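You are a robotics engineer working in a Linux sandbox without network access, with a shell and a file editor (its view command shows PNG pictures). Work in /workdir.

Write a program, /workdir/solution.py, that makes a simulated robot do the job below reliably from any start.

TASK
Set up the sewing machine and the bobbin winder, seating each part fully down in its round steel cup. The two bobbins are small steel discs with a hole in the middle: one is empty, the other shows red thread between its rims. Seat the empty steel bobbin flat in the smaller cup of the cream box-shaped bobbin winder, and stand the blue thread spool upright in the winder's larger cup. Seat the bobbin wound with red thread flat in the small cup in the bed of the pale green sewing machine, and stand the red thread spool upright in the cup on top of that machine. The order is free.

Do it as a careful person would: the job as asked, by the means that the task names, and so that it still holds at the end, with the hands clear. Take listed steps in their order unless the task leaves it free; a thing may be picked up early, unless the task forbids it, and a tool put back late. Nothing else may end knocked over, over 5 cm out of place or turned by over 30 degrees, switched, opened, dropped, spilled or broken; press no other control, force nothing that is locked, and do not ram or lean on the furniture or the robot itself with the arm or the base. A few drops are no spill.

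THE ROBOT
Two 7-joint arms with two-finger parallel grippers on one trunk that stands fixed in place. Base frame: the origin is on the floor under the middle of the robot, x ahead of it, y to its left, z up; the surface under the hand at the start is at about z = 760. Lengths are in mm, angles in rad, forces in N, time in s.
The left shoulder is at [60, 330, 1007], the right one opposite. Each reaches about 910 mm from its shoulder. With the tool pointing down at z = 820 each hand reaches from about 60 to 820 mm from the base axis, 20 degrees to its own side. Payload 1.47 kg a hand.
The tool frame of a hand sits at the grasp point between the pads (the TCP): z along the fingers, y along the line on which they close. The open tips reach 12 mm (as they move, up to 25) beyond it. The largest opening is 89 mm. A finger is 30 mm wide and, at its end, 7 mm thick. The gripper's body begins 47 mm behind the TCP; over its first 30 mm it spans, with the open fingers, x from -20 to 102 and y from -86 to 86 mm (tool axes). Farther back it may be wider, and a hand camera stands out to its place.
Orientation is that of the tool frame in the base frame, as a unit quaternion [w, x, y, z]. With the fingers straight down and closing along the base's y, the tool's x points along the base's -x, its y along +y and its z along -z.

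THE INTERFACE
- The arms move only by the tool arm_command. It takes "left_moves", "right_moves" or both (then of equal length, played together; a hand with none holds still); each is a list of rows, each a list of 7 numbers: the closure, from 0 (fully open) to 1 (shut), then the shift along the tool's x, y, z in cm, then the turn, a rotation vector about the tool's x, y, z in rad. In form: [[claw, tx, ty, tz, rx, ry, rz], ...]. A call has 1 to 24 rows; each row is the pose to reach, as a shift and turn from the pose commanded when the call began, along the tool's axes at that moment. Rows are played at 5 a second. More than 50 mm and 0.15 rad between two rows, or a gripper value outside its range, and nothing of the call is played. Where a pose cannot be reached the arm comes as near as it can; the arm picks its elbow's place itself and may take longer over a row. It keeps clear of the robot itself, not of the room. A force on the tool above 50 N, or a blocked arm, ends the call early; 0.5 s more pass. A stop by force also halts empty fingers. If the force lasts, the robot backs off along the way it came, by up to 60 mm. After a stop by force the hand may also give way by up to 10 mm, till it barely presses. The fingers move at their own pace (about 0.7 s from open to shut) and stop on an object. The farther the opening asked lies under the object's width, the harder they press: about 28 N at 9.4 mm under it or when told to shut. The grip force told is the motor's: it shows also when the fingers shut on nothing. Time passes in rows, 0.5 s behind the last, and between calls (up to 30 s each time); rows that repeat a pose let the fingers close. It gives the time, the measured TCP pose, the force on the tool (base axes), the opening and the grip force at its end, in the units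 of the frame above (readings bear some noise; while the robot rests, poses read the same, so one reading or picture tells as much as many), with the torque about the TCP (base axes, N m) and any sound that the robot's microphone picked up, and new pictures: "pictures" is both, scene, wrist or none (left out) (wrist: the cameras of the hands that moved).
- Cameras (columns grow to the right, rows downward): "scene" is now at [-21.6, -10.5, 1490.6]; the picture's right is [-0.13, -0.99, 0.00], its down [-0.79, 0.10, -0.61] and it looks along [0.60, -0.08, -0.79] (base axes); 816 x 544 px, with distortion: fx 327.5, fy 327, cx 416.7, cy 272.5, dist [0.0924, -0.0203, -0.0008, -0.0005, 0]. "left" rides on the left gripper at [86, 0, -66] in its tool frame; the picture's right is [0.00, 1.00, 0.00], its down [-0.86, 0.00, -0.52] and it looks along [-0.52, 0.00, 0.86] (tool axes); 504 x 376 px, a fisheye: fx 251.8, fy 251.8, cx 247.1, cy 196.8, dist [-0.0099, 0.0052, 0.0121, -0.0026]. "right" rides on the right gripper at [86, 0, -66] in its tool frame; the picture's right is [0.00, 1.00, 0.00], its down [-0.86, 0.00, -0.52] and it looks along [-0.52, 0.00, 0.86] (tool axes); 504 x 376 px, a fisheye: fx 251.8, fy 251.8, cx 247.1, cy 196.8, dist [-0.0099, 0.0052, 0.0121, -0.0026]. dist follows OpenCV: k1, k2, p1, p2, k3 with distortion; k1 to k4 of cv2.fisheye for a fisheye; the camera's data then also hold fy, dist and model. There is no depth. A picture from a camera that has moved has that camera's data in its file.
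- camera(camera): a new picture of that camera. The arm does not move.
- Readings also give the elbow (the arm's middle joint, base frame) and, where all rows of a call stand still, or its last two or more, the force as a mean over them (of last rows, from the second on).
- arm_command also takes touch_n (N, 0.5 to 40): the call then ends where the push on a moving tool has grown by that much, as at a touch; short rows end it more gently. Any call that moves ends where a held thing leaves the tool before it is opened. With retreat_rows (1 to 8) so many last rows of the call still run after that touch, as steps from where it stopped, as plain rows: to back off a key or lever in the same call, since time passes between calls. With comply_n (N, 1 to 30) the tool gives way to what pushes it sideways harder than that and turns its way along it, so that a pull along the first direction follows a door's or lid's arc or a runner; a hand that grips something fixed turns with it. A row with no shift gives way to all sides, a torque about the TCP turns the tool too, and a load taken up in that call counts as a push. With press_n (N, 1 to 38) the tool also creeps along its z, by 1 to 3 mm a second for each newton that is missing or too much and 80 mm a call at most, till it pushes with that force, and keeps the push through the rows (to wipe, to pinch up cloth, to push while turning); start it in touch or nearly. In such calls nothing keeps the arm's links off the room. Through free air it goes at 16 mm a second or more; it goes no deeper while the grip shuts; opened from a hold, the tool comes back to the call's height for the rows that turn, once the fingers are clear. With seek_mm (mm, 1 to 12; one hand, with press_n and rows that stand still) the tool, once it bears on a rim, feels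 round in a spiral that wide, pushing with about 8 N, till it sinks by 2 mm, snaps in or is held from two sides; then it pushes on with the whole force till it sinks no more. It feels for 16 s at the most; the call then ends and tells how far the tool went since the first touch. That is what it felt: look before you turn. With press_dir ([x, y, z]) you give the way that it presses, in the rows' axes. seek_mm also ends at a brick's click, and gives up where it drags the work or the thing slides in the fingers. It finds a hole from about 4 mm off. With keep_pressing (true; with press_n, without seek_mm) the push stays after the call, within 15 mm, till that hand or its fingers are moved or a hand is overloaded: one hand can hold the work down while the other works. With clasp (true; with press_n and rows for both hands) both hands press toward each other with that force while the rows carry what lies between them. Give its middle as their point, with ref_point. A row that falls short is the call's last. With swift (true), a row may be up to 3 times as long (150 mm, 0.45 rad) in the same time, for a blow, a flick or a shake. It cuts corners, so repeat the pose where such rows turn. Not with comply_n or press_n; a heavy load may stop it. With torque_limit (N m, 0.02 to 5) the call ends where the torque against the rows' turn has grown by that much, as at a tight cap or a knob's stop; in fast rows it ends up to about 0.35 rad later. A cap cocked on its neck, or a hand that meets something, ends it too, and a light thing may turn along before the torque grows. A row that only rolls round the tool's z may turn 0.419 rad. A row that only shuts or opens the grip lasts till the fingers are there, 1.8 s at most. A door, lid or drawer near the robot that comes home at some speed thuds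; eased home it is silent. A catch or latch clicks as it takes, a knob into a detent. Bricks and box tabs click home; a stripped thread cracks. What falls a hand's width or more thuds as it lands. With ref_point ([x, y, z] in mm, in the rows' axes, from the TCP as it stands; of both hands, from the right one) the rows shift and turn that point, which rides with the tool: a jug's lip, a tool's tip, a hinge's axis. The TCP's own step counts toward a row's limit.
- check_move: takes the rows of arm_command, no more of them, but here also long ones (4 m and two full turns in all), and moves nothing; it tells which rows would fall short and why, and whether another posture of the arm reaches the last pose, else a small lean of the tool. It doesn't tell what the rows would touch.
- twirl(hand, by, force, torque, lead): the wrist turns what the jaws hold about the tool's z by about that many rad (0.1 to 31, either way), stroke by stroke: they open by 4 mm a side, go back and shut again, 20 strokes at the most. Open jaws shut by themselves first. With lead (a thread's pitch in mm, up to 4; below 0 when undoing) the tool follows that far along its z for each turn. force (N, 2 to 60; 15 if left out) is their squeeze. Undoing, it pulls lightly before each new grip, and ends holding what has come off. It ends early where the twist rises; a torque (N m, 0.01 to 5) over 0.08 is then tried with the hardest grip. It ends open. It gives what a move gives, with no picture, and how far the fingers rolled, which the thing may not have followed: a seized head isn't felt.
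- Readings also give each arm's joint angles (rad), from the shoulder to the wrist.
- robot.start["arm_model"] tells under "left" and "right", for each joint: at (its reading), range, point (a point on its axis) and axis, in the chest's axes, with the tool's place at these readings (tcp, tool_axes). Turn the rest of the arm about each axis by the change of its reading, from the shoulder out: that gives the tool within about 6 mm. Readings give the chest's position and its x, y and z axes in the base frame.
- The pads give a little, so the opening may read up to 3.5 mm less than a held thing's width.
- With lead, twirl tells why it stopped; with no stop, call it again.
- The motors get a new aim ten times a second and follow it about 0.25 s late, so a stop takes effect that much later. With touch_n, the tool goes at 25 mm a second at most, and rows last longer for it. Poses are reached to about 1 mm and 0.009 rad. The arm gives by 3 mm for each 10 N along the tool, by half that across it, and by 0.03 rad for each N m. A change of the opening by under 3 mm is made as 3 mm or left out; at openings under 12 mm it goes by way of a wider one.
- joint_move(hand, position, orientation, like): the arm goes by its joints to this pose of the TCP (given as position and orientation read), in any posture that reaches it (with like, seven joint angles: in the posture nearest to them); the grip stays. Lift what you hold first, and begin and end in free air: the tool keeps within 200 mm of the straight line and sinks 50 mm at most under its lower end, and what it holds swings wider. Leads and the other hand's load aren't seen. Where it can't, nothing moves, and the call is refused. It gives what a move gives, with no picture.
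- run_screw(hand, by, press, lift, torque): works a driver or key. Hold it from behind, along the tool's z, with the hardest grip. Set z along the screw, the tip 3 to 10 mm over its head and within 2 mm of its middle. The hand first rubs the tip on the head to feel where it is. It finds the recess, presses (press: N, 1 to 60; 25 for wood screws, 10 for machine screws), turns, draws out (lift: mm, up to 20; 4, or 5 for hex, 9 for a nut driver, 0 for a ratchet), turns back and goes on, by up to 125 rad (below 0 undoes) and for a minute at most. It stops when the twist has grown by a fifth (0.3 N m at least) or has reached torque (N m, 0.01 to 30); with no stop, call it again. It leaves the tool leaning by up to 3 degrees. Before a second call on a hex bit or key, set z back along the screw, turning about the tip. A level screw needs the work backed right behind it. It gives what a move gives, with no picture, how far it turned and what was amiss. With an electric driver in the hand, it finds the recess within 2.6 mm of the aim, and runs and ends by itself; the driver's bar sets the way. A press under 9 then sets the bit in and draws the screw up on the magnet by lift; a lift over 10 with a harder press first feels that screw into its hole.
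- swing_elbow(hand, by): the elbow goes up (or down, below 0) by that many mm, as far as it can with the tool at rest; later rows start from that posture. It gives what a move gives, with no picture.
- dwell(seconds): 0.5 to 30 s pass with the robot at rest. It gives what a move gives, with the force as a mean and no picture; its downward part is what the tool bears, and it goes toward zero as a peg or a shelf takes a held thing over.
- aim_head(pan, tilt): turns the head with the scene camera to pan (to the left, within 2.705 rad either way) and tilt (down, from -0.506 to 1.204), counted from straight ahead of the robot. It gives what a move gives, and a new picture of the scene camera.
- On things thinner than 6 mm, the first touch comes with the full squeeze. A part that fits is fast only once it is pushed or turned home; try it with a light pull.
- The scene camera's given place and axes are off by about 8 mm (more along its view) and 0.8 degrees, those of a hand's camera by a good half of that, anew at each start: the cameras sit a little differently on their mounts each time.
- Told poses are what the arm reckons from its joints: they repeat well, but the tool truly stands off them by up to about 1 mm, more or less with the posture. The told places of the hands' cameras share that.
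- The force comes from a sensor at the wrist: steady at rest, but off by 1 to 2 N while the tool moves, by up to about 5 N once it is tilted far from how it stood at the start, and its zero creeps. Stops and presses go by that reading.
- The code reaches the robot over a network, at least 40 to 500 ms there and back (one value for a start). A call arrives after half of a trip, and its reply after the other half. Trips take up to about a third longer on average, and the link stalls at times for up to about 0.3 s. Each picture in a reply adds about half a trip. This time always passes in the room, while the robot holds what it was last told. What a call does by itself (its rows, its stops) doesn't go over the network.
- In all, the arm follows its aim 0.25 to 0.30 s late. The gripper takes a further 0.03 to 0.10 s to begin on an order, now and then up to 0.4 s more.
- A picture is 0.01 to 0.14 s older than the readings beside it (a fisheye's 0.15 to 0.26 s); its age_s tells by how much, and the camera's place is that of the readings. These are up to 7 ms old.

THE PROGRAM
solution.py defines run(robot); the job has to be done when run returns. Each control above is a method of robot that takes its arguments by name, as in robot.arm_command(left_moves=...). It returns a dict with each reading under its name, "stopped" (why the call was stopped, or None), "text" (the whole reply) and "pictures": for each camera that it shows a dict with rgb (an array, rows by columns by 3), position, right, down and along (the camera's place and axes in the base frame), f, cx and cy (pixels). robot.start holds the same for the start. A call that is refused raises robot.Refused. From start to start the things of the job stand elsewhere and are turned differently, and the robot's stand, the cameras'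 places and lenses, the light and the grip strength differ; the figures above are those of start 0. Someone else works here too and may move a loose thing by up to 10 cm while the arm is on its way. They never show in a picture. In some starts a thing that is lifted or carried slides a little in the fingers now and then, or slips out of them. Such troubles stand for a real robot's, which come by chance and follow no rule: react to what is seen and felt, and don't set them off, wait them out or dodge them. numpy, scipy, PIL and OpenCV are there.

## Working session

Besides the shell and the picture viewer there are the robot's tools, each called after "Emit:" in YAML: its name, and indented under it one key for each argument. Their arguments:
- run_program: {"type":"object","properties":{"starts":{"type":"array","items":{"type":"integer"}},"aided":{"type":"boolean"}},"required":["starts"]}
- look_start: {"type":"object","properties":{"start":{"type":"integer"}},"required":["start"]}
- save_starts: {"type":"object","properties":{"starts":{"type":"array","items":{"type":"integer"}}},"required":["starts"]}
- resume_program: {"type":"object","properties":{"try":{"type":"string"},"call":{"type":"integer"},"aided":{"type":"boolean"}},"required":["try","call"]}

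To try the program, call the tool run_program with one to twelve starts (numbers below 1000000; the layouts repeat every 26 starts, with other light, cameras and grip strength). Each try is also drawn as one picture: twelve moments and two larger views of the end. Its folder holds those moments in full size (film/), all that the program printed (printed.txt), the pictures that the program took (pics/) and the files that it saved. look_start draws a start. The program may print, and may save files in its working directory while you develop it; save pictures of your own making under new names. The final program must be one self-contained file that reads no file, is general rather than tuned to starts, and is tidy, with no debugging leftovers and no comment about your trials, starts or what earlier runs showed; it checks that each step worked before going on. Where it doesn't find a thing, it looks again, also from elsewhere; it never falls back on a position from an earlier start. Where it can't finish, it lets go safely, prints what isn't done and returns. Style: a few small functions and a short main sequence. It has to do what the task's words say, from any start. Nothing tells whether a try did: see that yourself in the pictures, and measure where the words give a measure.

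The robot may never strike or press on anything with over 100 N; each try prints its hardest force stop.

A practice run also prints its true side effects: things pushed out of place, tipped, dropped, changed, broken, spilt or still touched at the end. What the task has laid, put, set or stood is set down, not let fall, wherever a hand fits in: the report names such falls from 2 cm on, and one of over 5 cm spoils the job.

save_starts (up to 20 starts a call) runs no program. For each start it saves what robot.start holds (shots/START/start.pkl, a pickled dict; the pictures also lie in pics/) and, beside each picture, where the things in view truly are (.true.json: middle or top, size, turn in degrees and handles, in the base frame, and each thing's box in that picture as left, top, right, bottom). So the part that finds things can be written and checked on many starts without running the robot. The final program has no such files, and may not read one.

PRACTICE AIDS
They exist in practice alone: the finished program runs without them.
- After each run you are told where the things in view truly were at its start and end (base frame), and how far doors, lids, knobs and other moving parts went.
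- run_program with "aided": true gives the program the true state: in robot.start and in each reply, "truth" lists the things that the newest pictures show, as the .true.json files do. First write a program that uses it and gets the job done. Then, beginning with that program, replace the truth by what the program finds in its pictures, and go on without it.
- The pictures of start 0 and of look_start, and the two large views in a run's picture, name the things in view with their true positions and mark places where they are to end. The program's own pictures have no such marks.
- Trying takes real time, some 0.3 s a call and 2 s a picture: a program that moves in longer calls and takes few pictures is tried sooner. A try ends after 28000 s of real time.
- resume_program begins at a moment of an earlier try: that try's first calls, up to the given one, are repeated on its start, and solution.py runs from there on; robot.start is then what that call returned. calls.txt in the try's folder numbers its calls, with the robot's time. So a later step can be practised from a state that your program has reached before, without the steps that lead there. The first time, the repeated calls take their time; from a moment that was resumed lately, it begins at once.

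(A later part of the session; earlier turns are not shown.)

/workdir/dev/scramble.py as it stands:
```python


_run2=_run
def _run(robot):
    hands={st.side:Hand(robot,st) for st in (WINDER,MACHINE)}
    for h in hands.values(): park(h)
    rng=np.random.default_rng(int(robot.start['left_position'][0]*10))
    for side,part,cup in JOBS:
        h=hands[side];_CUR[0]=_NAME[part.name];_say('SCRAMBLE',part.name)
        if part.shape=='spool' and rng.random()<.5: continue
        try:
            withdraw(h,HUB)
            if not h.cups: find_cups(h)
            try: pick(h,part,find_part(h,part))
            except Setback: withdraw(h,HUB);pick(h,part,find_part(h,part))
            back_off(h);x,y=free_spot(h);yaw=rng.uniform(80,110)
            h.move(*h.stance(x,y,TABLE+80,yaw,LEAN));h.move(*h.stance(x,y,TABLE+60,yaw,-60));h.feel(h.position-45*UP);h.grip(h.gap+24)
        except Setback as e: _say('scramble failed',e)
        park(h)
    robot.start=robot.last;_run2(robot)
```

Emit:
run_program:
  starts: [39,45,48,49,66]
  aided: true

```text
start 39: the program ran to its end; ended at 1748 s after 1044 calls; force stops 0; side effects: none; picture: runs/015_start39/film.png
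truly, at the start (base frame, mm): bare steel bobbin middle [455.0, 206.0, 766.0], turned -81.0 degrees; bobbin winder's chuck top [605.0, 140.0, 804.0], turned -90.0 degrees; blue thread spool middle [413.0, 406.0, 781.0], turned 112.0 degrees; bobbin winder's spool cup top [605.0, 60.0, 803.0], turned -90.0 degrees; red bobbin middle [411.0, -59.0, 766.0], turned -178.0 degrees; sewing machine's bobbin cup top [564.0, -240.0, 813.0], turned -90.0 degrees; red thread spool middle [326.0, -495.0, 781.0], turned 76.0 degrees; sewing machine's spool cup top [626.0, -290.0, 1028.0], turned -90.0 degrees; button press lever middle [629.0, 348.0, 1082.0], turned to 0.0 degrees (shut 0.0, open 66.0); sewing machine sew key middle [586.0, -148.0, 925.0], slid to -0.0 (shut 0.0, open 2.0); sewing machine foot lifter middle [626.0, -102.0, 943.0], turned to 40.0 degrees (shut 0.0, open 40.0)
truly, at the end (base frame, mm): bare steel bobbin middle [422.0, 118.0, 766.0], turned 18.0 degrees; bobbin winder's chuck top [605.0, 140.0, 804.0], turned -90.0 degrees; blue thread spool middle [430.0, 241.0, 775.0], turned -65.0 degrees; bobbin winder's spool cup top [605.0, 60.0, 803.0], turned -90.0 degrees; red bobbin middle [389.0, -218.0, 766.0], turned -38.0 degrees; sewing machine's bobbin cup top [564.0, -240.0, 813.0], turned -90.0 degrees; red thread spool middle [626.0, -290.0, 1049.0], turned 77.0 degrees; sewing machine's spool cup top [626.0, -290.0, 1028.0], turned -90.0 degrees; button press lever middle [629.0, 348.0, 1082.0], turned to 0.0 degrees (shut 0.0, open 66.0); sewing machine hand wheel middle [626.0, -486.0, 970.0], turned to -0.0 degrees (shut 0.0, open 180.0); sewing machine sew key middle [586.0, -148.0, 925.0], slid to -0.0 (shut 0.0, open 2.0); sewing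 machine switch middle [568.0, -420.0, 850.0], turned to -7.0 degrees (shut -7.0, open 7.0); sewing machine middle [626.0, -280.0, 899.0], turned -90.0 degrees
truly, parts that move: button press lever turns from 0 (shut) to 66 (open) degrees: 0 at the start, 0 to 0 on the way, 0 at the end; sewing machine sew key slides from 0 (shut) to 2 (open) mm: -0 at the start, -0 to -0 on the way, -0 at the end; sewing machine foot lifter turns from 0 (shut) to 40 (open) degrees: 40 at the start, 40 to 40 on the way, 40 at the end; sewing machine hand wheel turns from 0 (shut) to 180 (open) degrees: -0 at the start, -0 to -0 on the way, -0 at the end; sewing machine switch turns from -7 (shut) to 7 (open) degrees: -7 at the start, -7 to -7 on the way, -7 at the end; bobbin winder switch turns from -7 (shut) to 7 (open) degrees: -7 at the start, -7 to -7 on the way, -7 at the end; bobbin winder spindle turns from 0 (shut) to 90 (open) degrees: -0 at the start, -0 to -0 on the way, -0 at the end; button press ram slides from 0 (shut) to 76 (open) mm: 0 at the start, 0 to 0 on the way, 0 at the end
blue thread spool: it was not found within reach
empty bobbin: it was not found within reach
red bobbin: it was not found within reach
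blue thread spool: it was not found within reach
empty bobbin: it was not found within reach
red bobbin: it was not found within reach
Not done: blue thread spool in the winder's larger cup; empty bobbin in the winder's smaller cup; red bobbin in the cup in the machine's bed

start 45: the program ran to its end; ended at 1526 s after 766 calls; force stops 0; side effects: none; picture: runs/015_start45/film.png
truly, at the start (base frame, mm): bare steel bobbin middle [405.0, 186.0, 766.0], turned -63.0 degrees; bobbin winder's chuck top [555.0, 90.0, 804.0], turned -90.0 degrees; blue thread spool middle [383.0, 72.0, 781.0], turned 54.0 degrees; bobbin winder's spool cup top [555.0, 10.0, 803.0], turned -90.0 degrees; red bobbin middle [363.0, -254.0, 766.0], turned -83.0 degrees; sewing machine's bobbin cup top [514.0, -290.0, 813.0], turned -90.0 degrees; red thread spool middle [274.0, -486.0, 781.0], turned 87.0 degrees; sewing machine's spool cup top [576.0, -340.0, 1028.0], turned -90.0 degrees; button press lever middle [579.0, 298.0, 1082.0], turned to 0.0 degrees (shut 0.0, open 66.0); sewing machine sew key middle [536.0, -198.0, 925.0], slid to -0.0 (shut 0.0, open 2.0)
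truly, at the end (base frame, mm): bare steel bobbin middle [382.0, 216.0, 766.0], turned 172.0 degrees; bobbin winder's chuck top [555.0, 90.0, 804.0], turned -90.0 degrees; blue thread spool middle [555.0, 10.0, 824.0], turned 54.0 degrees; bobbin winder's spool cup top [555.0, 10.0, 803.0], turned -90.0 degrees; red bobbin middle [330.0, -279.0, 766.0], turned 28.0 degrees; sewing machine's bobbin cup top [514.0, -290.0, 813.0], turned -90.0 degrees; red thread spool middle [575.0, -339.0, 1049.0], turned 148.0 degrees; sewing machine's spool cup top [576.0, -340.0, 1028.0], turned -90.0 degrees; button press lever middle [579.0, 298.0, 1082.0], turned to 0.0 degrees (shut 0.0, open 66.0); sewing machine sew key middle [536.0, -198.0, 925.0], slid to -0.0 (shut 0.0, open 2.0); sewing machine hand wheel middle [576.0, -536.0, 970.0], turned to 0.0 degrees (shut 0.0, open 180.0); sewing machine foot lifter middle [576.0, -153.0, 943.0], turned to 40.0 degrees (shut 0.0, open 40.0); sewing machine middle [576.0, -330.0, 899.0], turned -90.0 degrees; button press ram middle [651.0, 329.0, 937.0], slid to 0.0 (shut 0.0, open 76.0); sewing machine needle bar middle [564.0, -198.0, 880.0], slid to 0.3 (shut 0.0, open 15.0); sewing machine switch middle [518.0, -470.0, 850.0], turned to -7.0 degrees (shut -7.0, open 7.0)
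truly, parts that move: button press lever turns from 0 (shut) to 66 (open) degrees: 0 at the start, 0 to 0 on the way, 0 at the end; sewing machine sew key slides from 0 (shut) to 2 (open) mm: -0 at the start, -0 to -0 on the way, -0 at the end; button press ram slides from 0 (shut) to 76 (open) mm: 0 at the start, 0 to 0 on the way, 0 at the end; sewing machine hand wheel turns from 0 (shut) to 180 (open) degrees: -0 at the start, -0 to -0 on the way, 0 at the end; sewing machine foot lifter turns from 0 (shut) to 40 (open) degrees: 40 at the start, 40 to 40 on the way, 40 at the end; sewing machine switch turns from -7 (shut) to 7 (open) degrees: -7 at the start, -7 to -7 on the way, -7 at the end; sewing machine presser foot slides from 0 (shut) to 16 (open) mm: 16 at the start, 16 to 16 on the way, 16 at the end; bobbin winder spindle turns from 0 (shut) to 90 (open) degrees: -0 at the start, -0 to -0 on the way, -0 at the end
empty bobbin: it was not found within reach
red bobbin: it was not found within reach
empty bobbin: it was not found within reach
red bobbin: it was not found within reach
Not done: empty bobbin in the winder's smaller cup; red bobbin in the cup in the machine's bed

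start 48: the program ran to its end; ended at 1687 s after 1253 calls; force stops 0; side effects: none; picture: runs/015_start48/film.png
truly, at the start (base frame, mm): bare steel bobbin middle [504.0, 207.0, 766.0], turned 14.0 degrees; bobbin winder's chuck top [605.0, 90.0, 804.0], turned -90.0 degrees; blue thread spool middle [464.0, 358.0, 781.0], turned -40.0 degrees; bobbin winder's spool cup top [605.0, 10.0, 803.0], turned -90.0 degrees; red bobbin middle [436.0, -109.0, 766.0], turned 133.0 degrees; sewing machine's bobbin cup top [564.0, -290.0, 813.0], turned -90.0 degrees; red thread spool middle [448.0, -480.0, 781.0], turned -164.0 degrees; sewing machine's spool cup top [626.0, -340.0, 1028.0], turned -90.0 degrees; button press lever middle [629.0, 298.0, 1082.0], turned to 0.0 degrees (shut 0.0, open 66.0); sewing machine sew key middle [586.0, -198.0, 925.0], slid to -0.0 (shut 0.0, open 2.0); sewing machine foot lifter middle [626.0, -152.0, 943.0], turned to 40.0 degrees (shut 0.0, open 40.0)
truly, at the end (base frame, mm): bare steel bobbin middle [426.0, 193.0, 766.0], turned 100.0 degrees; bobbin winder's chuck top [605.0, 90.0, 804.0], turned -90.0 degrees; blue thread spool middle [426.0, 220.0, 775.0], turned 109.0 degrees; bobbin winder's spool cup top [605.0, 10.0, 803.0], turned -90.0 degrees; red bobbin middle [384.0, -240.0, 766.0], turned -59.0 degrees; sewing machine's bobbin cup top [564.0, -290.0, 813.0], turned -90.0 degrees; red thread spool middle [379.0, -181.0, 775.0], turned 57.0 degrees; sewing machine's spool cup top [626.0, -340.0, 1028.0], turned -90.0 degrees; button press lever middle [629.0, 298.0, 1082.0], turned to 0.0 degrees (shut 0.0, open 66.0); sewing machine sew key middle [586.0, -198.0, 925.0], slid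 to -0.0 (shut 0.0, open 2.0); sewing machine hand wheel middle [626.0, -536.0, 970.0], turned to -0.0 degrees (shut 0.0, open 180.0); sewing machine foot lifter middle [626.0, -152.0, 943.0], turned to 40.0 degrees (shut 0.0, open 40.0); sewing machine middle [626.0, -330.0, 899.0], turned -90.0 degrees; sewing machine switch middle [568.0, -470.0, 850.0], turned to -7.0 degrees (shut -7.0, open 7.0); sewing machine needle bar middle [614.0, -198.0, 880.0], slid to 0.3 (shut 0.0, open 15.0)
truly, parts that move: button press lever turns from 0 (shut) to 66 (open) degrees: 0 at the start, 0 to 0 on the way, 0 at the end; sewing machine sew key slides from 0 (shut) to 2 (open) mm: -0 at the start, -0 to -0 on the way, -0 at the end; sewing machine foot lifter turns from 0 (shut) to 40 (open) degrees: 40 at the start, 40 to 40 on the way, 40 at the end; sewing machine hand wheel turns from 0 (shut) to 180 (open) degrees: -0 at the start, -0 to -0 on the way, -0 at the end; sewing machine switch turns from -7 (shut) to 7 (open) degrees: -7 at the start, -7 to -7 on the way, -7 at the end; bobbin winder spindle turns from 0 (shut) to 90 (open) degrees: -0 at the start, -0 to -0 on the way, -0 at the end; button press ram slides from 0 (shut) to 76 (open) mm: 0 at the start, 0 to 0 on the way, 0 at the end; bobbin winder switch turns from -7 (shut) to 7 (open) degrees: -7 at the start, -7 to -7 on the way, -7 at the end
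blue thread spool: stopped in row 1 (left hand): the arm was blocked (arm near the robot's body); the commanded pose is now the measured one
left hand: stopped in row 1 (left hand): the arm was blocked (arm near the robot's body); the commanded pose is now the measured one
left hand: stopped in row 1 (left hand): the arm was blocked (arm near the robot's body); the commanded pose is now the measured one
left hand: stopped in row 1 (left hand): the arm was blocked (arm near the robot's body); the commanded pose is now the measured one
red thread spool: it was not found within reach
empty bobbin: it was not found within reach
red bobbin: it was not found within reach
blue thread spool: it was not found within reach
red thread spool: it was not found within reach
empty bobbin: the fingers met something
empty bobbin: it is out of reach
red bobbin: it was not found within reach
Not done: blue thread spool in the winder's larger cup; red thread spool in the cup on top of the machine; empty bobbin in the winder's smaller cup; red bobbin in the cup in the machine's bed

start 49: the program ran to its end; ended at 1559 s after 1031 calls; force stops 0; side effects: none; picture: runs/015_start49/film.png
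truly, at the start (base frame, mm): bare steel bobbin middle [502.0, 181.0, 766.0], turned -128.0 degrees; bobbin winder's chuck top [655.0, 90.0, 804.0], turned -90.0 degrees; blue thread spool middle [521.0, 285.0, 781.0], turned 7.0 degrees; bobbin winder's spool cup top [655.0, 10.0, 803.0], turned -90.0 degrees; red bobbin middle [458.0, -169.0, 766.0], turned -5.0 degrees; sewing machine's bobbin cup top [614.0, -290.0, 813.0], turned -90.0 degrees; red thread spool middle [413.0, -196.0, 781.0], turned 84.0 degrees; sewing machine's spool cup top [676.0, -340.0, 1028.0], turned -90.0 degrees; sewing machine sew key middle [636.0, -198.0, 925.0], slid to -0.0 (shut 0.0, open 2.0)
truly, at the end (base frame, mm): bare steel bobbin middle [656.0, 90.0, 810.0], turned -55.0 degrees; bobbin winder's chuck top [655.0, 90.0, 804.0], turned -89.0 degrees; blue thread spool middle [475.0, 254.0, 775.0], turned 118.0 degrees; bobbin winder's spool cup top [655.0, 10.0, 803.0], turned -90.0 degrees; red bobbin middle [614.0, -290.0, 819.0], turned 68.0 degrees; sewing machine's bobbin cup top [614.0, -290.0, 813.0], turned -90.0 degrees; red thread spool middle [676.0, -340.0, 1049.0], turned -23.0 degrees; sewing machine's spool cup top [676.0, -340.0, 1028.0], turned -90.0 degrees; button press lever middle [679.0, 298.0, 1082.0], turned to 0.0 degrees (shut 0.0, open 66.0); sewing machine sew key middle [636.0, -198.0, 925.0], slid to -0.0 (shut 0.0, open 2.0)
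truly, parts that move: sewing machine sew key slides from 0 (shut) to 2 (open) mm: -0 at the start, -0 to -0 on the way, -0 at the end; button press lever turns from 0 (shut) to 66 (open) degrees: 0 at the start, 0 to 0 on the way, 0 at the end; bobbin winder switch turns from -7 (shut) to 7 (open) degrees: -7 at the start, -7 to -7 on the way, -7 at the end; bobbin winder spindle turns from 0 (shut) to 90 (open) degrees: -0 at the start, -0 to 0.7 on the way, 0.7 at the end; button press ram slides from 0 (shut) to 76 (open) mm: 0 at the start, 0 to 0 on the way, 0 at the end; wool winder crank turns from 0 (shut) to 180 (open) degrees: 0 at the start, 0 to 0 on the way, 0 at the end; wool winder spindle turns from 0 (shut) to 90 (open) degrees: 0 at the start, 0 to 0 on the way, 0 at the end; sewing machine foot lifter turns from 0 (shut) to 40 (open) degrees: 40 at the start, 39.9 to 40 on the way, 39.9 at the end
blue thread spool: stopped in row 1 (left hand): the arm was blocked (arm near the robot's body); the commanded pose is now the measured one
empty bobbin: the fingers met something
empty bobbin: the fingers met something
empty bobbin: the fingers met something
blue thread spool: stopped in row 1 (left hand): the arm was blocked (arm near the robot's body); the commanded pose is now the measured one
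Not done: blue thread spool in the winder's larger cup

start 66: the program ran to its end; ended at 1378 s after 645 calls; force stops 2, the hardest at 50 N; side effects: none; picture: runs/015_start66/film.png
truly, at the start (base frame, mm): bare steel bobbin middle [426.0, 164.0, 766.0], turned -34.0 degrees; bobbin winder's chuck top [555.0, 140.0, 804.0], turned -90.0 degrees; blue thread spool middle [462.0, 311.0, 781.0], turned -11.0 degrees; bobbin winder's spool cup top [555.0, 60.0, 803.0], turned -90.0 degrees; red bobbin middle [404.0, -273.0, 766.0], turned 74.0 degrees; sewing machine's bobbin cup top [514.0, -240.0, 813.0], turned -90.0 degrees; red thread spool middle [403.0, -208.0, 781.0], turned -169.0 degrees; sewing machine's spool cup top [576.0, -290.0, 1028.0], turned -90.0 degrees; sewing machine sew key middle [536.0, -148.0, 925.0], slid to -0.0 (shut 0.0, open 2.0); sewing machine foot lifter middle [576.0, -102.0, 943.0], turned to 40.0 degrees (shut 0.0, open 40.0); button press lever middle [579.0, 348.0, 1082.0], turned to 0.0 degrees (shut 0.0, open 66.0); sewing machine middle [576.0, -280.0, 899.0], turned -90.0 degrees; sewing machine presser foot middle [578.0, -148.0, 852.0], slid to 16.0 (shut 0.0, open 16.0)
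truly, at the end (base frame, mm): 
truly, parts that move: sewing machine sew key slides from 0 (shut) to 2 (open) mm: -0 at the start, -0 to -0 on the way, -0 at the end; sewing machine foot lifter turns from 0 (shut) to 40 (open) degrees: 40 at the start, 38.6 to 40 on the way, 38.6 at the end; button press lever turns from 0 (shut) to 66 (open) degrees: 0 at the start, 0 to 0 on the way, 0 at the end; sewing machine presser foot slides from 0 (shut) to 16 (open) mm: 16 at the start, 15.4 to 16 on the way, 15.4 at the end; button press ram slides from 0 (shut) to 76 (open) mm: 0 at the start, 0 to 0 on the way, 0 at the end; sewing machine hand wheel turns from 0 (shut) to 180 (open) degrees: -0 at the start, -0 to 1.5 on the way, 1.5 at the end; sewing machine switch turns from -7 (shut) to 7 (open) degrees: -7 at the start, -7 to -7 on the way, -7 at the end; sewing machine needle bar slides from 0 (shut) to 15 (open) mm: 0.3 at the start, 0.3 to 2 on the way, 2 at the end
red thread spool: it slipped out of the fingers
red thread spool: stopped in row 3 (right hand): the force on the tool passed its limit at 50 N (the readings are from after the stop); the commanded pose is now the measured one
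empty bobbin: it slipped out of the fingers
red thread spool: stopped in row 3 (right hand): the force on the tool passed its limit at 50 N (the readings are from after the stop); the commanded pose is now the measured one
Not done: red thread spool in the cup on top of the machine
```

```bash
cd /workdir; show(){ echo "== $1"; sed -n '/^blue thread spool call/,$p' runs/015_start$1/dev.txt | grep -v -E "search 2 0\.0|^  cup|mount" | cut -c1-175 | head -$2; }; show 39 42; show 45 34
```

```text
== 39
blue thread spool call 161
  search 7 0.56 [1.1, 0.3, -0.8] tilt 89 90
  search 2 0.57 [0.6, 0.5, -0.7] tilt 89 90
  found [0.9, -0.3, 0.5]
  pick 0.5 [14.1, -0.0, 39.9] 29.7 call 219
  set_down [427.1, 215.3, 796.7] call 225
  search 7 0.58 [-0.2, 0.6, -0.5] tilt 89 90
  search 7 0.56 [-0.4, 0.5, -0.6] tilt 89 90
  search 2 0.57 [-0.1, 0.4, -0.4] tilt 90 90
  found [-0.9, 0.5, 0.5]
  pick 0.46 [14.4, -0.0, 41.1] 29.7 call 303
  set_down [424.5, 238.9, 799.2] call 308
  search 7 0.58 [-0.1, -0.0, -0.6] tilt 89 90
  search 7 0.57 [-0.0, 0.0, -0.6] tilt 89 90
  search 2 0.44 [0.2, 0.5, 0.5] tilt 88 90
  search 7 0.59 [0.7, 1.5, -2.3] tilt 88 90
  find_part SETBACK it was not found within reach
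red thread spool call 428
  search 2 0.20 [284.7, 170.2, 264.0] tilt 89 0
  search 7 0.54 [0.5, -0.3, -0.0] tilt 1 0
  search 2 0.54 [1.0, 0.1, -0.4] tilt 1 0
  found [0.6, 0.1, 0.0]
  pick 0.47 [15.2, 0.0, 44.1] 32.1 call 486
  lower [0.7, -0.4, -0.1]
  search 2 0.52 [-1.1, 0.1, 0.3] tilt 2 0
  seated True [0.4, -0.1, 0.0]
empty bobbin call 503
  search 7 0.50 [-0.2, 0.8, 0.1] tilt 3 0
  search 7 0.49 [-1.0, 2.0, 0.8] tilt 4 0
  search 7 0.51 [0.5, 1.0, 4.9] tilt 28 0
  find_part SETBACK it was not found within reach
red bobbin call 598
  search 7 0.32 [-0.3, 0.3, -0.9] tilt 84 90
  search 2 0.48 [0.0, 1.2, 0.5] tilt 88 90
  found [0.1, 0.8, 0.2]
  pick 0.27 [7.7, -0.0, 26.2] 19.2 call 636
  set_down [383.7, -226.9, 792.5] call 642
  search 7 0.58 [-0.3, 0.2, -0.3] tilt 3 0
  search 7 0.34 [0.3, 0.5, -2.2] tilt 6 0
  search 7 0.54 [-0.7, 0.5, 0.9] tilt 7 0
  find_part SETBACK it was not found within reach
blue thread spool call 729
== 45
blue thread spool call 153
  search 7 0.38 [0.6, 0.5, 0.1] tilt 1 0
  search 2 0.56 [0.5, 0.5, 0.2] tilt 1 0
  found [0.5, 0.5, 0.0]
  pick 0.52 [15.8, 0.0, 43.9] 32.1 call 209
  lower [-0.2, -0.8, 0.0]
  search 2 0.52 [0.5, 1.4, 0.2] tilt 1 0
  seated True [0.6, -0.4, 0.0]
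red thread spool call 226
  search 2 0.17 [288.9, 109.5, 262.1] tilt 83 0
  search 7 0.46 [2.2, 4.6, -0.1] tilt 12 0
  search 2 0.53 [0.4, 0.3, 0.1] tilt 1 0
  found [0.4, 0.5, 0.0]
  pick 0.48 [15.7, 0.0, 43.1] 29.5 call 288
  lower [0.2, 0.2, 0.1]
  search 2 0.50 [0.2, 0.8, 0.1] tilt 1 0
  seated True [-0.0, 0.8, 0.0]
empty bobbin call 305
  search 2 0.13 [176.8, -61.0, 42.0] tilt 23 90
  search 7 0.26 [1.0, 0.9, -1.5] tilt 81 90
  search 2 0.53 [0.3, 1.1, -0.6] tilt 88 90
  found [0.6, 0.5, 0.2]
  pick 0.49 [7.7, -0.0, 25.5] 19.2 call 343
  set_down [376.3, 226.2, 793.4] call 349
  search 2 0.10 [176.4, -121.9, 39.0] tilt 48 0
  search 7 0.58 [-0.5, -0.3, 0.6] tilt 1 0
  search 7 0.56 [-0.2, -0.1, 0.2] tilt 1 0
  search 7 0.52 [0.2, -0.2, -0.2] tilt 7 0
  find_part SETBACK it was not found within reach
red bobbin call 440
  search 7 0.23 [0.7, 0.2, -2.4] tilt 83 90
  search 2 0.48 [-0.2, 1.0, -0.9] tilt 85 90
  found [0.0, 1.6, 0.2]
  pick 0.33 [7.3, -0.0, 26.6] 19.2 call 478
```

```bash
cd /workdir && show(){ echo "== $1"; sed -n '/^blue thread spool call/,$p' runs/015_start$1/dev.txt | grep -v -E "search 2 0\.0|^  cup|mount" | cut -c1-185 | head -$2; }; show 49 12; show 66 60
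```

```text
== 49
blue thread spool call 226
  search 7 0.46 [-0.1, 0.9, 0.0] tilt 85 90
  search 2 0.58 [-0.1, 0.2, -0.4] tilt 88 90
  found [-0.3, -0.1, 0.5]
  pick 0.49 [14.2, 0.0, 40.7] 29.5 call 284
  set_down [473.6, 223.4, 800.3] call 290
  search 7 0.54 [0.9, -0.1, -0.7] tilt 89 90
  search 7 0.54 [0.3, 0.1, -0.5] tilt 89 90
  search 2 0.54 [0.5, 0.4, -0.5] tilt 89 90
  found [0.0, 0.3, 0.5]
  pick 0.45 [16.4, 0.0, 43.2] 29.5 call 359
  set_down [473.2, 234.1, 802.1] call 364
== 66
blue thread spool call 183
  search 7 0.49 [-0.3, 0.5, -0.0] tilt 1 0
  search 2 0.52 [0.1, 0.5, 0.2] tilt 2 0
  found [0.1, 0.5, 0.0]
  pick 0.49 [15.4, -0.0, 43.6] 29.5 call 239
  lower [0.4, -0.4, -0.1]
  search 2 0.49 [0.9, 0.6, -0.1] tilt 2 0
  seated True [0.5, -0.8, 0.0]
red thread spool call 257
  search 2 0.16 [225.2, -103.1, 269.6] tilt 86 90
  search 7 0.46 [0.3, 0.5, -0.6] tilt 88 90
  search 2 0.50 [0.3, -0.3, -0.8] tilt 89 90
  found [0.3, 0.4, 0.5]
  pick 0.39 [14.1, -0.0, 39.9] 29.5 call 315
  set_down [334.8, -319.4, 796.5] call 320
  search 2 0.17 [224.5, -26.9, 262.0] tilt 90 169
  search 7 0.50 [-0.3, -5.0, -1.7] tilt 1 169
  search 2 0.58 [0.4, -5.7, -2.1] tilt 1 169
  found [0.2, -5.7, -2.0]
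  pick 0.52 [14.9, -0.0, 43.4] 31.1 call 358
  STOP call 361 stopped in row 8 (right hand): the held thing left the tool; the commanded pose is now the [480.9, -289.8, 1103.0] [0.5, 0.5, -0.4]
  insert SETBACK it slipped out of the fingers
  search 2 0.17 [109.0, -105.7, 269.6] tilt 86 90
  search 7 0.46 [0.2, 0.6, -0.5] tilt 89 90
  search 2 0.50 [0.0, 1.0, -0.3] tilt 89 90
  found [-0.0, 1.3, 0.5]
  STOP call 395 stopped in row 3 (right hand): the force on the tool passed its limit at 50 N (the reading [465.1, -198.2, 891.8] [-0.9, 0.6, -0.1]
  pick SETBACK stopped in row 3 (right hand): the force on the tool passed its limit 
empty bobbin call 398
  search 7 0.54 [0.2, 0.4, 0.0] tilt 2 0
  search 2 0.41 [0.8, 0.6, -1.3] tilt 2 0
  found [-0.2, 0.3, 0.0]
  pick 0.38 [9.9, 0.0, 31.8] 20.9 call 434
  STOP call 436 stopped in row 4 (left hand): the held thing left the tool; the commanded pose is now the  [426.3, 139.4, 832.9] [-0.4, 0.1, 0.9]
  insert SETBACK it slipped out of the fingers
  search 7 0.45 [-0.2, 0.1, -0.4] tilt 3 0
  search 2 0.43 [-1.1, -0.1, 0.0] tilt 2 0
  found [-0.7, -0.1, 0.0]
  pick 0.42 [9.6, 0.0, 32.1] 19.6 call 474
  lower [0.7, 0.0, 1.8]
  search 2 0.52 [0.1, 0.4, -0.7] tilt 1 0
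  seated True [0.4, -0.1, 0.0]
red bobbin call 492
  search 7 0.27 [-0.4, 1.0, -1.8] tilt 83 90
  search 2 0.52 [0.2, -0.7, -2.3] tilt 86 90
  found [-0.1, 1.4, 0.2]
  pick 0.45 [7.6, 0.0, 26.4] 19.3 call 530
  set_down [341.6, -200.1, 786.7] call 535
  search 7 0.55 [-0.7, 0.3, -0.5] tilt 5 180
  search 2 0.52 [-0.1, -0.4, -0.8] tilt 5 180
  found [-1.0, 0.2, 0.0]
  pick 0.48 [9.9, -0.0, 32.0] 20.3 call 573
  lower [0.0, -0.2, 1.1]
  search 2 0.55 [0.8, 0.3, -2.2] tilt 1 177
  seated True [0.3, -0.2, 0.0]
blue thread spool call 590
  search 2 0.50 [1.1, 0.9, -0.6] tilt 2 0
  seated True [0.4, -0.6, 0.0]
red thread spool call 598
  search 2 0.16 [115.7, -107.8, 265.3] tilt 88 90
```

```bash
cd /workdir && wc -l dev/sol.py dev/tail.py dev/scramble.py && sed -n 1,360p dev/sol.py
```

```text
  675 dev/sol.py
   65 dev/tail.py
   20 dev/scramble.py
  760 total
"""Seat two bobbins and two thread spools in the cups of a bobbin winder and a sewing machine.

Each hand works with its own camera. Parts and cups are found by fitting their rims to the
edges in several pictures. Lengths are in mm, in the base frame; angles are in degrees.
"""
import itertools
from collections import namedtuple

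import cv2
import numpy as np
from scipy import ndimage, optimize, signal
from scipy.spatial.transform import Rotation

Part = namedtuple("Part", "name shape radius height grip tint")
Cup = namedtuple("Cup", "name mouth floor depth level tint shape", defaults=["cup"])
Station = namedtuple("Station", "side cups lookouts room swing")

TABLE = 760.0
UP = np.array([0.0, 0.0, 1.0])
WIDEST = 88.8
PINCH = np.array([7.0, 0.0, 25.3])  # the point between the fingertips that goes on a part's axis
LEAN = 25  # leaning forward by this much, the gripper's back clears the machine's arm
NEAREST = 200  # the table begins farther ahead than this
LANE = 130  # parts are carried sideways this far in front of the cups
CUP_SPACING = 80  # between the two cups of an appliance, seen from above
FAINT, SURE = 0.12, 0.27  # scores from which a part is worth a close look, and counts as seen
ASKEW = 9  # the tilt from which a part does not stand squarely
NUDGES = [(0, 0), (1.6, 0), (-1.6, 0), (0, 1.6), (0, -1.6), (3, 0), (-3, 0)]
ATTEMPTS = 8

BLUE_SPOOL = Part("blue thread spool", "spool", 15.5, 42, 20, "blue")
RED_SPOOL = Part("red thread spool", "spool", 15.5, 42, 20, "red")
EMPTY_BOBBIN = Part("empty bobbin", "bobbin", 10.2, 12, 7, "red")
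RED_BOBBIN = Part("red bobbin", "bobbin", 10.2, 12, 7, "red")
WINDER_SMALL = Cup("winder's smaller cup", 13.25, 11.75, 6, TABLE + 44, "cream")
WINDER_LARGE = Cup("winder's larger cup", 18.75, 16.7, 11, TABLE + 43, "cream")
MACHINE_BED = Cup("cup in the machine's bed", 13, 11.6, 5.5, TABLE + 53, "green")
MACHINE_TOP = Cup("cup on top of the machine", 18.6, 16.6, 11, TABLE + 268, "green")
# The tall spools go first, which clears the table for the low approach to the bobbins.
JOBS = [("left", BLUE_SPOOL, WINDER_LARGE), ("right", RED_SPOOL, MACHINE_TOP),
        ("left", EMPTY_BOBBIN, WINDER_SMALL), ("right", RED_BOBBIN, MACHINE_BED)]

# Stances are (x, y, z, yaw, lean), with y and yaw counted toward the hand's own side.
PARK = (330, 330, 1200, 15, 0)
HUB = (420, 250, 950, 15, 10)
TABLE_LOOKOUTS = [(390, 300, 1000, 15, 0), (390, 230, 900, 60, 0), (390, 230, 900, 120, 0),
                  (420, 400, 930, 30, 25), (390, 230, 880, 15, 15), (400, 100, 930, 10, 25),
                  (390, 140, 900, 10, -15)]
SHIFTS = [(0, 0, 0), (-15, 50, 20), (-20, -220, 20)]  # of the lookouts, for looking again
# Room: how far beyond the nearer cup a part can be picked up. Swing: the largest yaw on the deck.
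WINDER = Station("left", (WINDER_SMALL, WINDER_LARGE),
                 [(480, 50, 1000, 10, 10), (480, 150, 1000, 10, 10)], 40, 115)
MACHINE = Station("right", (MACHINE_BED, MACHINE_TOP),
                  [(440, 230, 980, 10, 10), (510, 250, 1200, 10, 5), (510, 320, 1200, 10, 5)], 8, 25)

# How well a pixel fits a colour, from its log(red / green) and log(blue / green).
TINTS = {
    "red": lambda r, b: ramp(r + 0.8 * b, 0.15, 0.4) * ramp(r, 0.15, 0.3),
    "blue": lambda r, b: ramp(b, 0.0, 0.25),
    "wood": lambda r, b: ramp(r, 0.9, 0.7) * ramp(b, 0.1, -0.05),
    "steel": lambda r, b: ramp(np.maximum(r, b + 0.2), 0.45, 0.25),
    "green": lambda r, b: ramp(-r - b, 0.1, 0.2) * ramp(r, 0.15, 0.05),
    "cream": lambda r, b: ramp(-r - b, 0.24, 0.14) * ramp(r - b, 0.6, 0.4) * ramp(b, 0.2, 0.05),
}


class Setback(Exception):
    """A step did not work, and the part's job has to start over."""


class DeadEnd(Setback):
    """A setback after which the part is left for later, as the same again would not help."""


# ---------------------------------------------------------------- pictures

def unit(vectors):
    return vectors / (np.linalg.norm(vectors, axis=-1, keepdims=True) + 1e-9)


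def ramp(value, low, high):
    return np.clip((value - low) / (high - low), 0, 1)


def blur(image, sigma):
    return cv2.GaussianBlur(image, (0, 0), sigma)


def plane(middle, half, step, z):
    """A square grid of points at height z."""
    span = np.arange(-half, half + step / 2, step)
    x, y = np.meshgrid(middle[0] + span, middle[1] + span, indexing="ij")
    return np.dstack([x, y, np.full_like(x, z)])


def edge_field(image):
    """Edge strength as complex numbers whose angle is twice that of the edge's normal."""
    down, right = np.gradient(image, axis=(0, 1))
    slope = right + 1j * down
    size = np.sqrt((abs(slope) ** 2).mean(axis=2)) + 1e-6
    return (slope ** 2).mean(axis=2) / size / (size + 0.1)


class View:
    """A picture of a hand's fisheye camera. Pixels are complex: column + 1j * row."""

    def __init__(self, picture, position, axes):
        self.picture, self.nominal = picture, (position, axes)
        self.position, self.axes = position, axes
        rgb = blur(picture["rgb"].astype(np.float32), 0.8)
        edges = edge_field(np.log(rgb + 20))
        red, green, blue = np.moveaxis(np.log(rgb + 8), 2, 0)
        rows, columns = np.indices(red.shape)
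        u, v = columns - picture["cx"], rows - picture["cy"]
        clear_of_fingers = (np.hypot(u, v) < 260) & ((v < 28) | (abs(u) < 62) & (v < 120))
        self.layers = {"edge": np.dstack([edges.real, edges.imag]), "clear": clear_of_fingers,
                       "colour": np.dstack([(red + green + blue) / 3, red - green, blue - green])}
        self.layers = {name: layer.astype(np.float32) for name, layer in self.layers.items()}

    def correct(self, mount):
        """Apply the error of the camera's mount: a shift in mm and a turn in 0.01 rad."""
        position, axes = self.nominal
        self.position = position + mount[:3] @ axes
        self.axes = Rotation.from_rotvec(mount[3:] / 100).as_matrix() @ axes
        return self

    def stretch(self, angle):
        return np.polyval([*self.picture["dist"][3::-1], 1], angle ** 2)

    def pixels(self, points):
        x, y, z = np.moveaxis((points - self.position) @ self.axes.T, -1, 0)
        radius, lens = np.hypot(x, y) + 1e-9, self.picture
        angle = np.arctan2(radius, z)
        scale = angle * self.stretch(angle) / radius
        return lens["cx"] + lens["f"] * scale * x + 1j * (lens["cy"] + lens["fy"] * scale * y)

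    def on_table(self, pixels):
        lens = self.picture
        x, y = (pixels.real - lens["cx"]) / lens["f"], (pixels.imag - lens["cy"]) / lens["fy"]
        angle = radius = np.hypot(x, y) + 1e-9
        for _ in range(6):
            angle = radius / self.stretch(angle)
        rays = np.stack([x, y, radius / np.tan(angle)], axis=-1) @ self.axes
        return self.position + rays * (TABLE - self.position[2]) / rays[:, 2:]

    def sample(self, layer, pixels):
        return cv2.remap(self.layers[layer], np.float32(pixels.real), np.float32(pixels.imag),
                         cv2.INTER_LINEAR)

    def at(self, layer, points):
        return self.sample(layer, self.pixels(points))

    def tint(self, name, points):
        colour = self.at("colour", points)
        return TINTS[name](colour[..., 1], colour[..., 2]).mean(axis=1)

    def outline(self, curves):
        """How well each curve of 2n + 1 points runs along an edge."""
        pixels = self.pixels(curves)
        tangent = pixels[:, 2::2] - pixels[:, :-2:2] + 1e-9
        edges = self.sample("edge", pixels[:, 1::2]) @ [1, -1j]
        return -(edges * (tangent / abs(tangent)) ** 2).real.mean(axis=1)


# ---------------------------------------------------------------- camera calibration

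def grain(view, points):
    """The table's grain seen from above, and where there is bare wood all round."""
    colour = view.at("colour", points)
    near = np.linalg.norm(points - view.position, axis=2) < 1.7 * (view.position[2] - TABLE)
    light, red, blue = np.moveaxis(blur(colour, 2), 2, 0)
    wood = near & (light > np.percentile(light, 90) - 1.1) & (red < 0.6) & (blue < 0.08)
    return (blur(colour[..., 0], 0.8) - blur(colour[..., 0], 5),
            ndimage.minimum_filter(wood, 41, mode="constant"))


def patch_shift(first, second, spot, reach):
    """How far the patch of `first` at `spot` lies shifted in `second`, or None."""
    patch = cv2.getRectSubPix(first, (33, 33), (int(spot[1]), int(spot[0])))
    window = cv2.getRectSubPix(second, (33 + 2 * reach,) * 2, (int(spot[1]), int(spot[0])))
    match = cv2.matchTemplate(window, patch, cv2.TM_CCOEFF_NORMED)
    i, j = np.unravel_index(match.argmax(), match.shape)
    if match[i, j] < 0.6 or min(i, j) == 0 or max(i, j) == 2 * reach:
        return None
    a, b, c = np.array([match[i - 1:i + 2, j], match[i, j - 1:j + 2]]).T
    return [*(np.array([i, j]) - reach + (a - c) / (2 * (a + c - 2 * b) - 1e-9)), 0]


def grain_matches(views, points, reach):
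    """For each two views, the pixels that show the same spots of the table."""
    maps = [(view, *grain(view, points)) for view in views]
    for (a, grain_a, wood_a), (b, grain_b, wood_b) in itertools.combinations(maps, 2):
        spots = [(points[tuple(spot)], patch_shift(grain_a, grain_b, spot, reach))
                 for spot in 16 * np.argwhere((wood_a & wood_b)[::16, ::16])]
        pairs = np.array([(point, point + shift) for point, shift in spots if shift])
        if len(pairs):
            yield a, b, a.pixels(pairs[:, 0]), b.pixels(pairs[:, 1])


def calibrate(views, middle):
    """Find the error of the camera's mount, as that which makes the views agree on the grain."""
    def misfit(mount, matches):
        for view in views:
            view.correct(mount)
        errors = [(b.pixels(a.on_table(in_a)) - in_b).view(float) for a, b, in_a, in_b in matches]
        return np.concatenate([mount * [0.2, 0.2, 0.2, 1, 1, 1], *errors])

    mount = np.zeros(6)
    for reach, tolerance in (14, 1.0), (4, 0.4):
        matches = list(grain_matches([view.correct(mount) for view in views],
                                     plane(middle, 220, 1.0, TABLE), reach))
        mount = optimize.least_squares(misfit, mount, args=(matches,), loss="cauchy",
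                                       f_scale=tolerance).x
    return mount if sum(len(pixels) for *_, pixels in matches) > 200 else None


# ---------------------------------------------------------------- finding round things
# A pose is six numbers: a centre (for a cup, that of its floor) and the direction of the axis.

class Cylinder:
    """Circles about a batch of poses; angle 0 and positive heights face the camera."""

    def __init__(self, view, poses):
        self.centre, axis = poses[:, None, :3], unit(poses[:, None, 3:])
        sight = unit(view.position - self.centre)
        facing = (axis * sight).sum(axis=2, keepdims=True)
        self.axis, self.facing = np.where(facing < 0, -axis, axis), abs(facing[:, 0, 0])
        self.side = unit(np.cross(self.axis, sight))
        self.near = np.cross(self.side, self.axis)

    def arc(self, radius, height, count, first=-180, last=180):
        angles = np.radians(np.linspace(first, last, count))[:, None]
        return (self.centre + height * self.axis
                + radius * (np.cos(angles) * self.near + np.sin(angles) * self.side))


def spool_evidence(spool, view, poses):
    """How well one view shows the borders of a spool's thread and its face, and the thread."""
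    body, radius, top = Cylinder(view, poses), spool.radius, spool.height / 2
    core, end = 12.9, 17.3
    sides = [body.arc(core, np.linspace(-13, 6, 11)[:, None], 11, side, side) for side in (-85, 85)]
    ends = [body.arc(radius, end, 15, -55, 55), body.arc(core, -end, 15, -65, 65)]
    face = [body.arc(3.6, top, 17), body.arc(radius, top, 21, 80, 280)]
    shape = (sum(map(view.outline, sides + ends))
             + sum(map(view.outline, face)) * ramp(body.facing, 0.1, 0.4)) / 5.5
    thread = view.tint(spool.tint, np.hstack([body.arc(core, h, 3, -50, 50) for h in (-8, 0, 8)]))
    wood = view.tint("wood", np.hstack([body.arc(radius, top - 1, 5, -50, 50), body.arc(9, top, 5)]))
    return shape * wood * (0.4 + 0.6 * thread), thread


def bobbin_evidence(bobbin, view, poses):
    """How well one view shows a bobbin's rims and its dark hole in plain steel, and thread."""
    body, radius, top = Cylinder(view, poses), bobbin.radius, bobbin.height / 2
    rims = [body.arc(2.25, top, 17), body.arc(radius, top, 21, 80, 280),
            body.arc(radius, top - 1, 17, -70, 70), body.arc(radius, 0.7 - top, 17, -75, 75)]
    shape = sum(map(view.outline, rims)) / 3.7
    face = np.hstack([body.arc(4.7, top, 9), body.arc(7.3, top, 9)])
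    light = view.at("colour", np.hstack([body.arc(0, top, 1), face]))[..., 0]
    hole = ramp(light[:, 1:].min(axis=1) - light[:, 0] - 0.3 * np.ptp(light[:, 1:], axis=1), 0, 0.3)
    if bobbin is EMPTY_BOBBIN:  # even a little red anywhere on it speaks against it
        thread = 12 * view.tint("red", body.centre + plane((0, 0), 14, 4, 0).reshape(-1, 3) @ view.axes)
    else:
        thread = view.tint("red", np.hstack([body.arc(8.5, h, 5, -45, 45) for h in (-2, 0, 1)]))
    mirrors_table = ramp(abs(body.axis[:, 0, 2]), 0.7, 0.3)
    steel = np.maximum(view.tint("steel", face), view.tint("wood", face) * mirrors_table)
    return shape * (0.3 + 0.7 * hole) * steel, thread


def cup_evidence(cup, view, poses):
    """How well one view shows the far side of an empty cup, and the appliance around it."""
    body = Cylinder(view, poses)
    shape = (view.outline(body.arc(cup.mouth, cup.depth, 33, 60, 300))
             + 0.5 * view.outline(body.arc(cup.floor, 0, 17, 120, 240)))
    shape *= 1 - view.tint("red", body.arc(cup.floor / 2, cup.depth / 2, 5))
    return shape, view.tint(cup.tint, body.arc(cup.mouth + 9, 0, 9, -110, 110))


def score(thing, views, poses):
    """How well the views show the thing at each pose: about 0 for nothing, up to about 1."""
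    evidence = {"spool": spool_evidence, "bobbin": bobbin_evidence, "cup": cup_evidence}[thing.shape]
    clear = np.array([view.at("clear", poses[:, None, :3])[:, 0] for view in views])
    shape, tint = np.stack([evidence(thing, view, poses) for view in views], axis=1) * clear
    tint = ramp(tint.max(axis=0), 0.15, 0.55)
    tint = 1 - tint if thing is EMPTY_BOBBIN else tint
    weight = 0.3 + 0.7 * ramp(np.array([Cylinder(view, poses).facing for view in views]), 0.2, 0.5)
    return (weight * shape).sum(axis=0) / ((weight * clear).sum(axis=0) + 0.3) * (0.35 + 0.65 * tint)


def fit(thing, views, seeds, spread, tries=60, rounds=14):
    """Climb from each seed by ever smaller random steps; gives (score, pose) pairs, best first."""
    poses, random = np.array(seeds, float), np.random.default_rng(0)
    for size in np.geomspace(1, 0.04, rounds):
        steps = random.normal(size=(tries, 6)) * spread * size * np.linspace(0, 1, tries)[:, None]
        trials = poses[:, None] + steps
        scores = score(thing, views, trials.reshape(-1, 6)).reshape(len(poses), -1)
        poses = trials[range(len(poses)), scores.argmax(axis=1)]
    return sorted(zip(scores.max(axis=1), poses), key=lambda found: -found[0])


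def ring_spots(views, middle, half, z, radius, count=25):
    """The places at height z where the views best agree on a ring of that radius."""
    points = plane(middle, half, 1.5, z)
    offsets = plane((0, 0), 24, 1.5, 0) @ [1j, 1, 0]
    ring = np.exp(-(abs(offsets) - radius) ** 2 / 6 - 2j * np.angle(offsets))
    votes, seen = 0, 0.5
    for view in views:
        clear, edges = view.at("clear", points), edge_field(blur(view.at("colour", points), 0.7))
        votes, seen = votes + clear * signal.fftconvolve(edges, ring, "same").real, seen + clear
    votes = votes / seen
    peaks = votes == ndimage.maximum_filter(votes, 7)
    return points[peaks][np.argsort(-votes[peaks])[:count], :2]


def search_cups(cups, views, middle):
    """The floors of an appliance's two cups: the best pair of rings at the right spacing."""
    found = [fit(cup, views, [[*spot, cup.level, *UP] for spot in
                              ring_spots(views, middle, 300, cup.level + cup.depth, cup.mouth)],
                 (5, 5, 0, 0, 0, 0)) for cup in cups]
    pairs = [(a * b, first[:3], second[:3]) for (a, first), (b, second) in itertools.product(*found)
             if min(a, b) > 0.15 and abs(np.linalg.norm((first - second)[:2]) - CUP_SPACING) < 8]
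    return dict(zip(cups, max(pairs, key=lambda pair: pair[0])[1:])) if pairs else {}


def distinct(found, distance):
    """Those of the (score, pose) pairs that have no better one within that distance."""
    kept = []
    for quality, pose in found:
        if all(np.linalg.norm(pose[:3] - other[:3]) > distance for _, other in kept):
            kept.append((quality, pose))
    return kept


def search_part(part, views, middle, half, levels):
    """Poses in which the part may stand or lie on a surface at one of the levels, best first."""
    seeds = []
    for level in levels:
        for spot in [middle[:2], *ring_spots(views, middle, half, level + part.height, part.radius)]:
            seeds.append([*spot, level + part.height / 2, *UP])
        for spot in ring_spots(views, middle, half, level + part.radius, part.radius):
            seeds += [[*spot, level + part.radius, np.cos(yaw), np.sin(yaw), 0]
                      for yaw in np.arange(8) * np.pi / 8]
    rough = distinct(fit(part, views, seeds, (7, 7, 0, 0.2, 0.2, 0), 30, 6), 2)[:20]
    return distinct(fit(part, views, [pose for _, pose in rough], (4, 4, 4, 0.3, 0.3, 0.3), 80, 25), 20)


def tilt(pose):
    return np.degrees(np.arccos(abs(unit(pose[3:])[2])))


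def settle(part, views, quality, pose, level):
    """Put a pose exactly on a level, standing or lying, unless the views speak against that."""
    if tilt(pose) < 45:
        seed, spread = [*pose[:2], level + part.height / 2, *UP], (3, 3, 0, 0, 0, 0)
    else:
        seed, spread = [*pose[:2], level + part.radius, *pose[3:5], 0], (4, 4, 0, 0.1, 0.1, 0)
    exact_quality, exact = fit(part, views, [seed], spread)[0]
    square = abs(tilt(pose) - tilt(exact)) < ASKEW or exact_quality > 0.8 * quality
    return exact if square and -8 < pose[2] - exact[2] < 2.3 else pose
```

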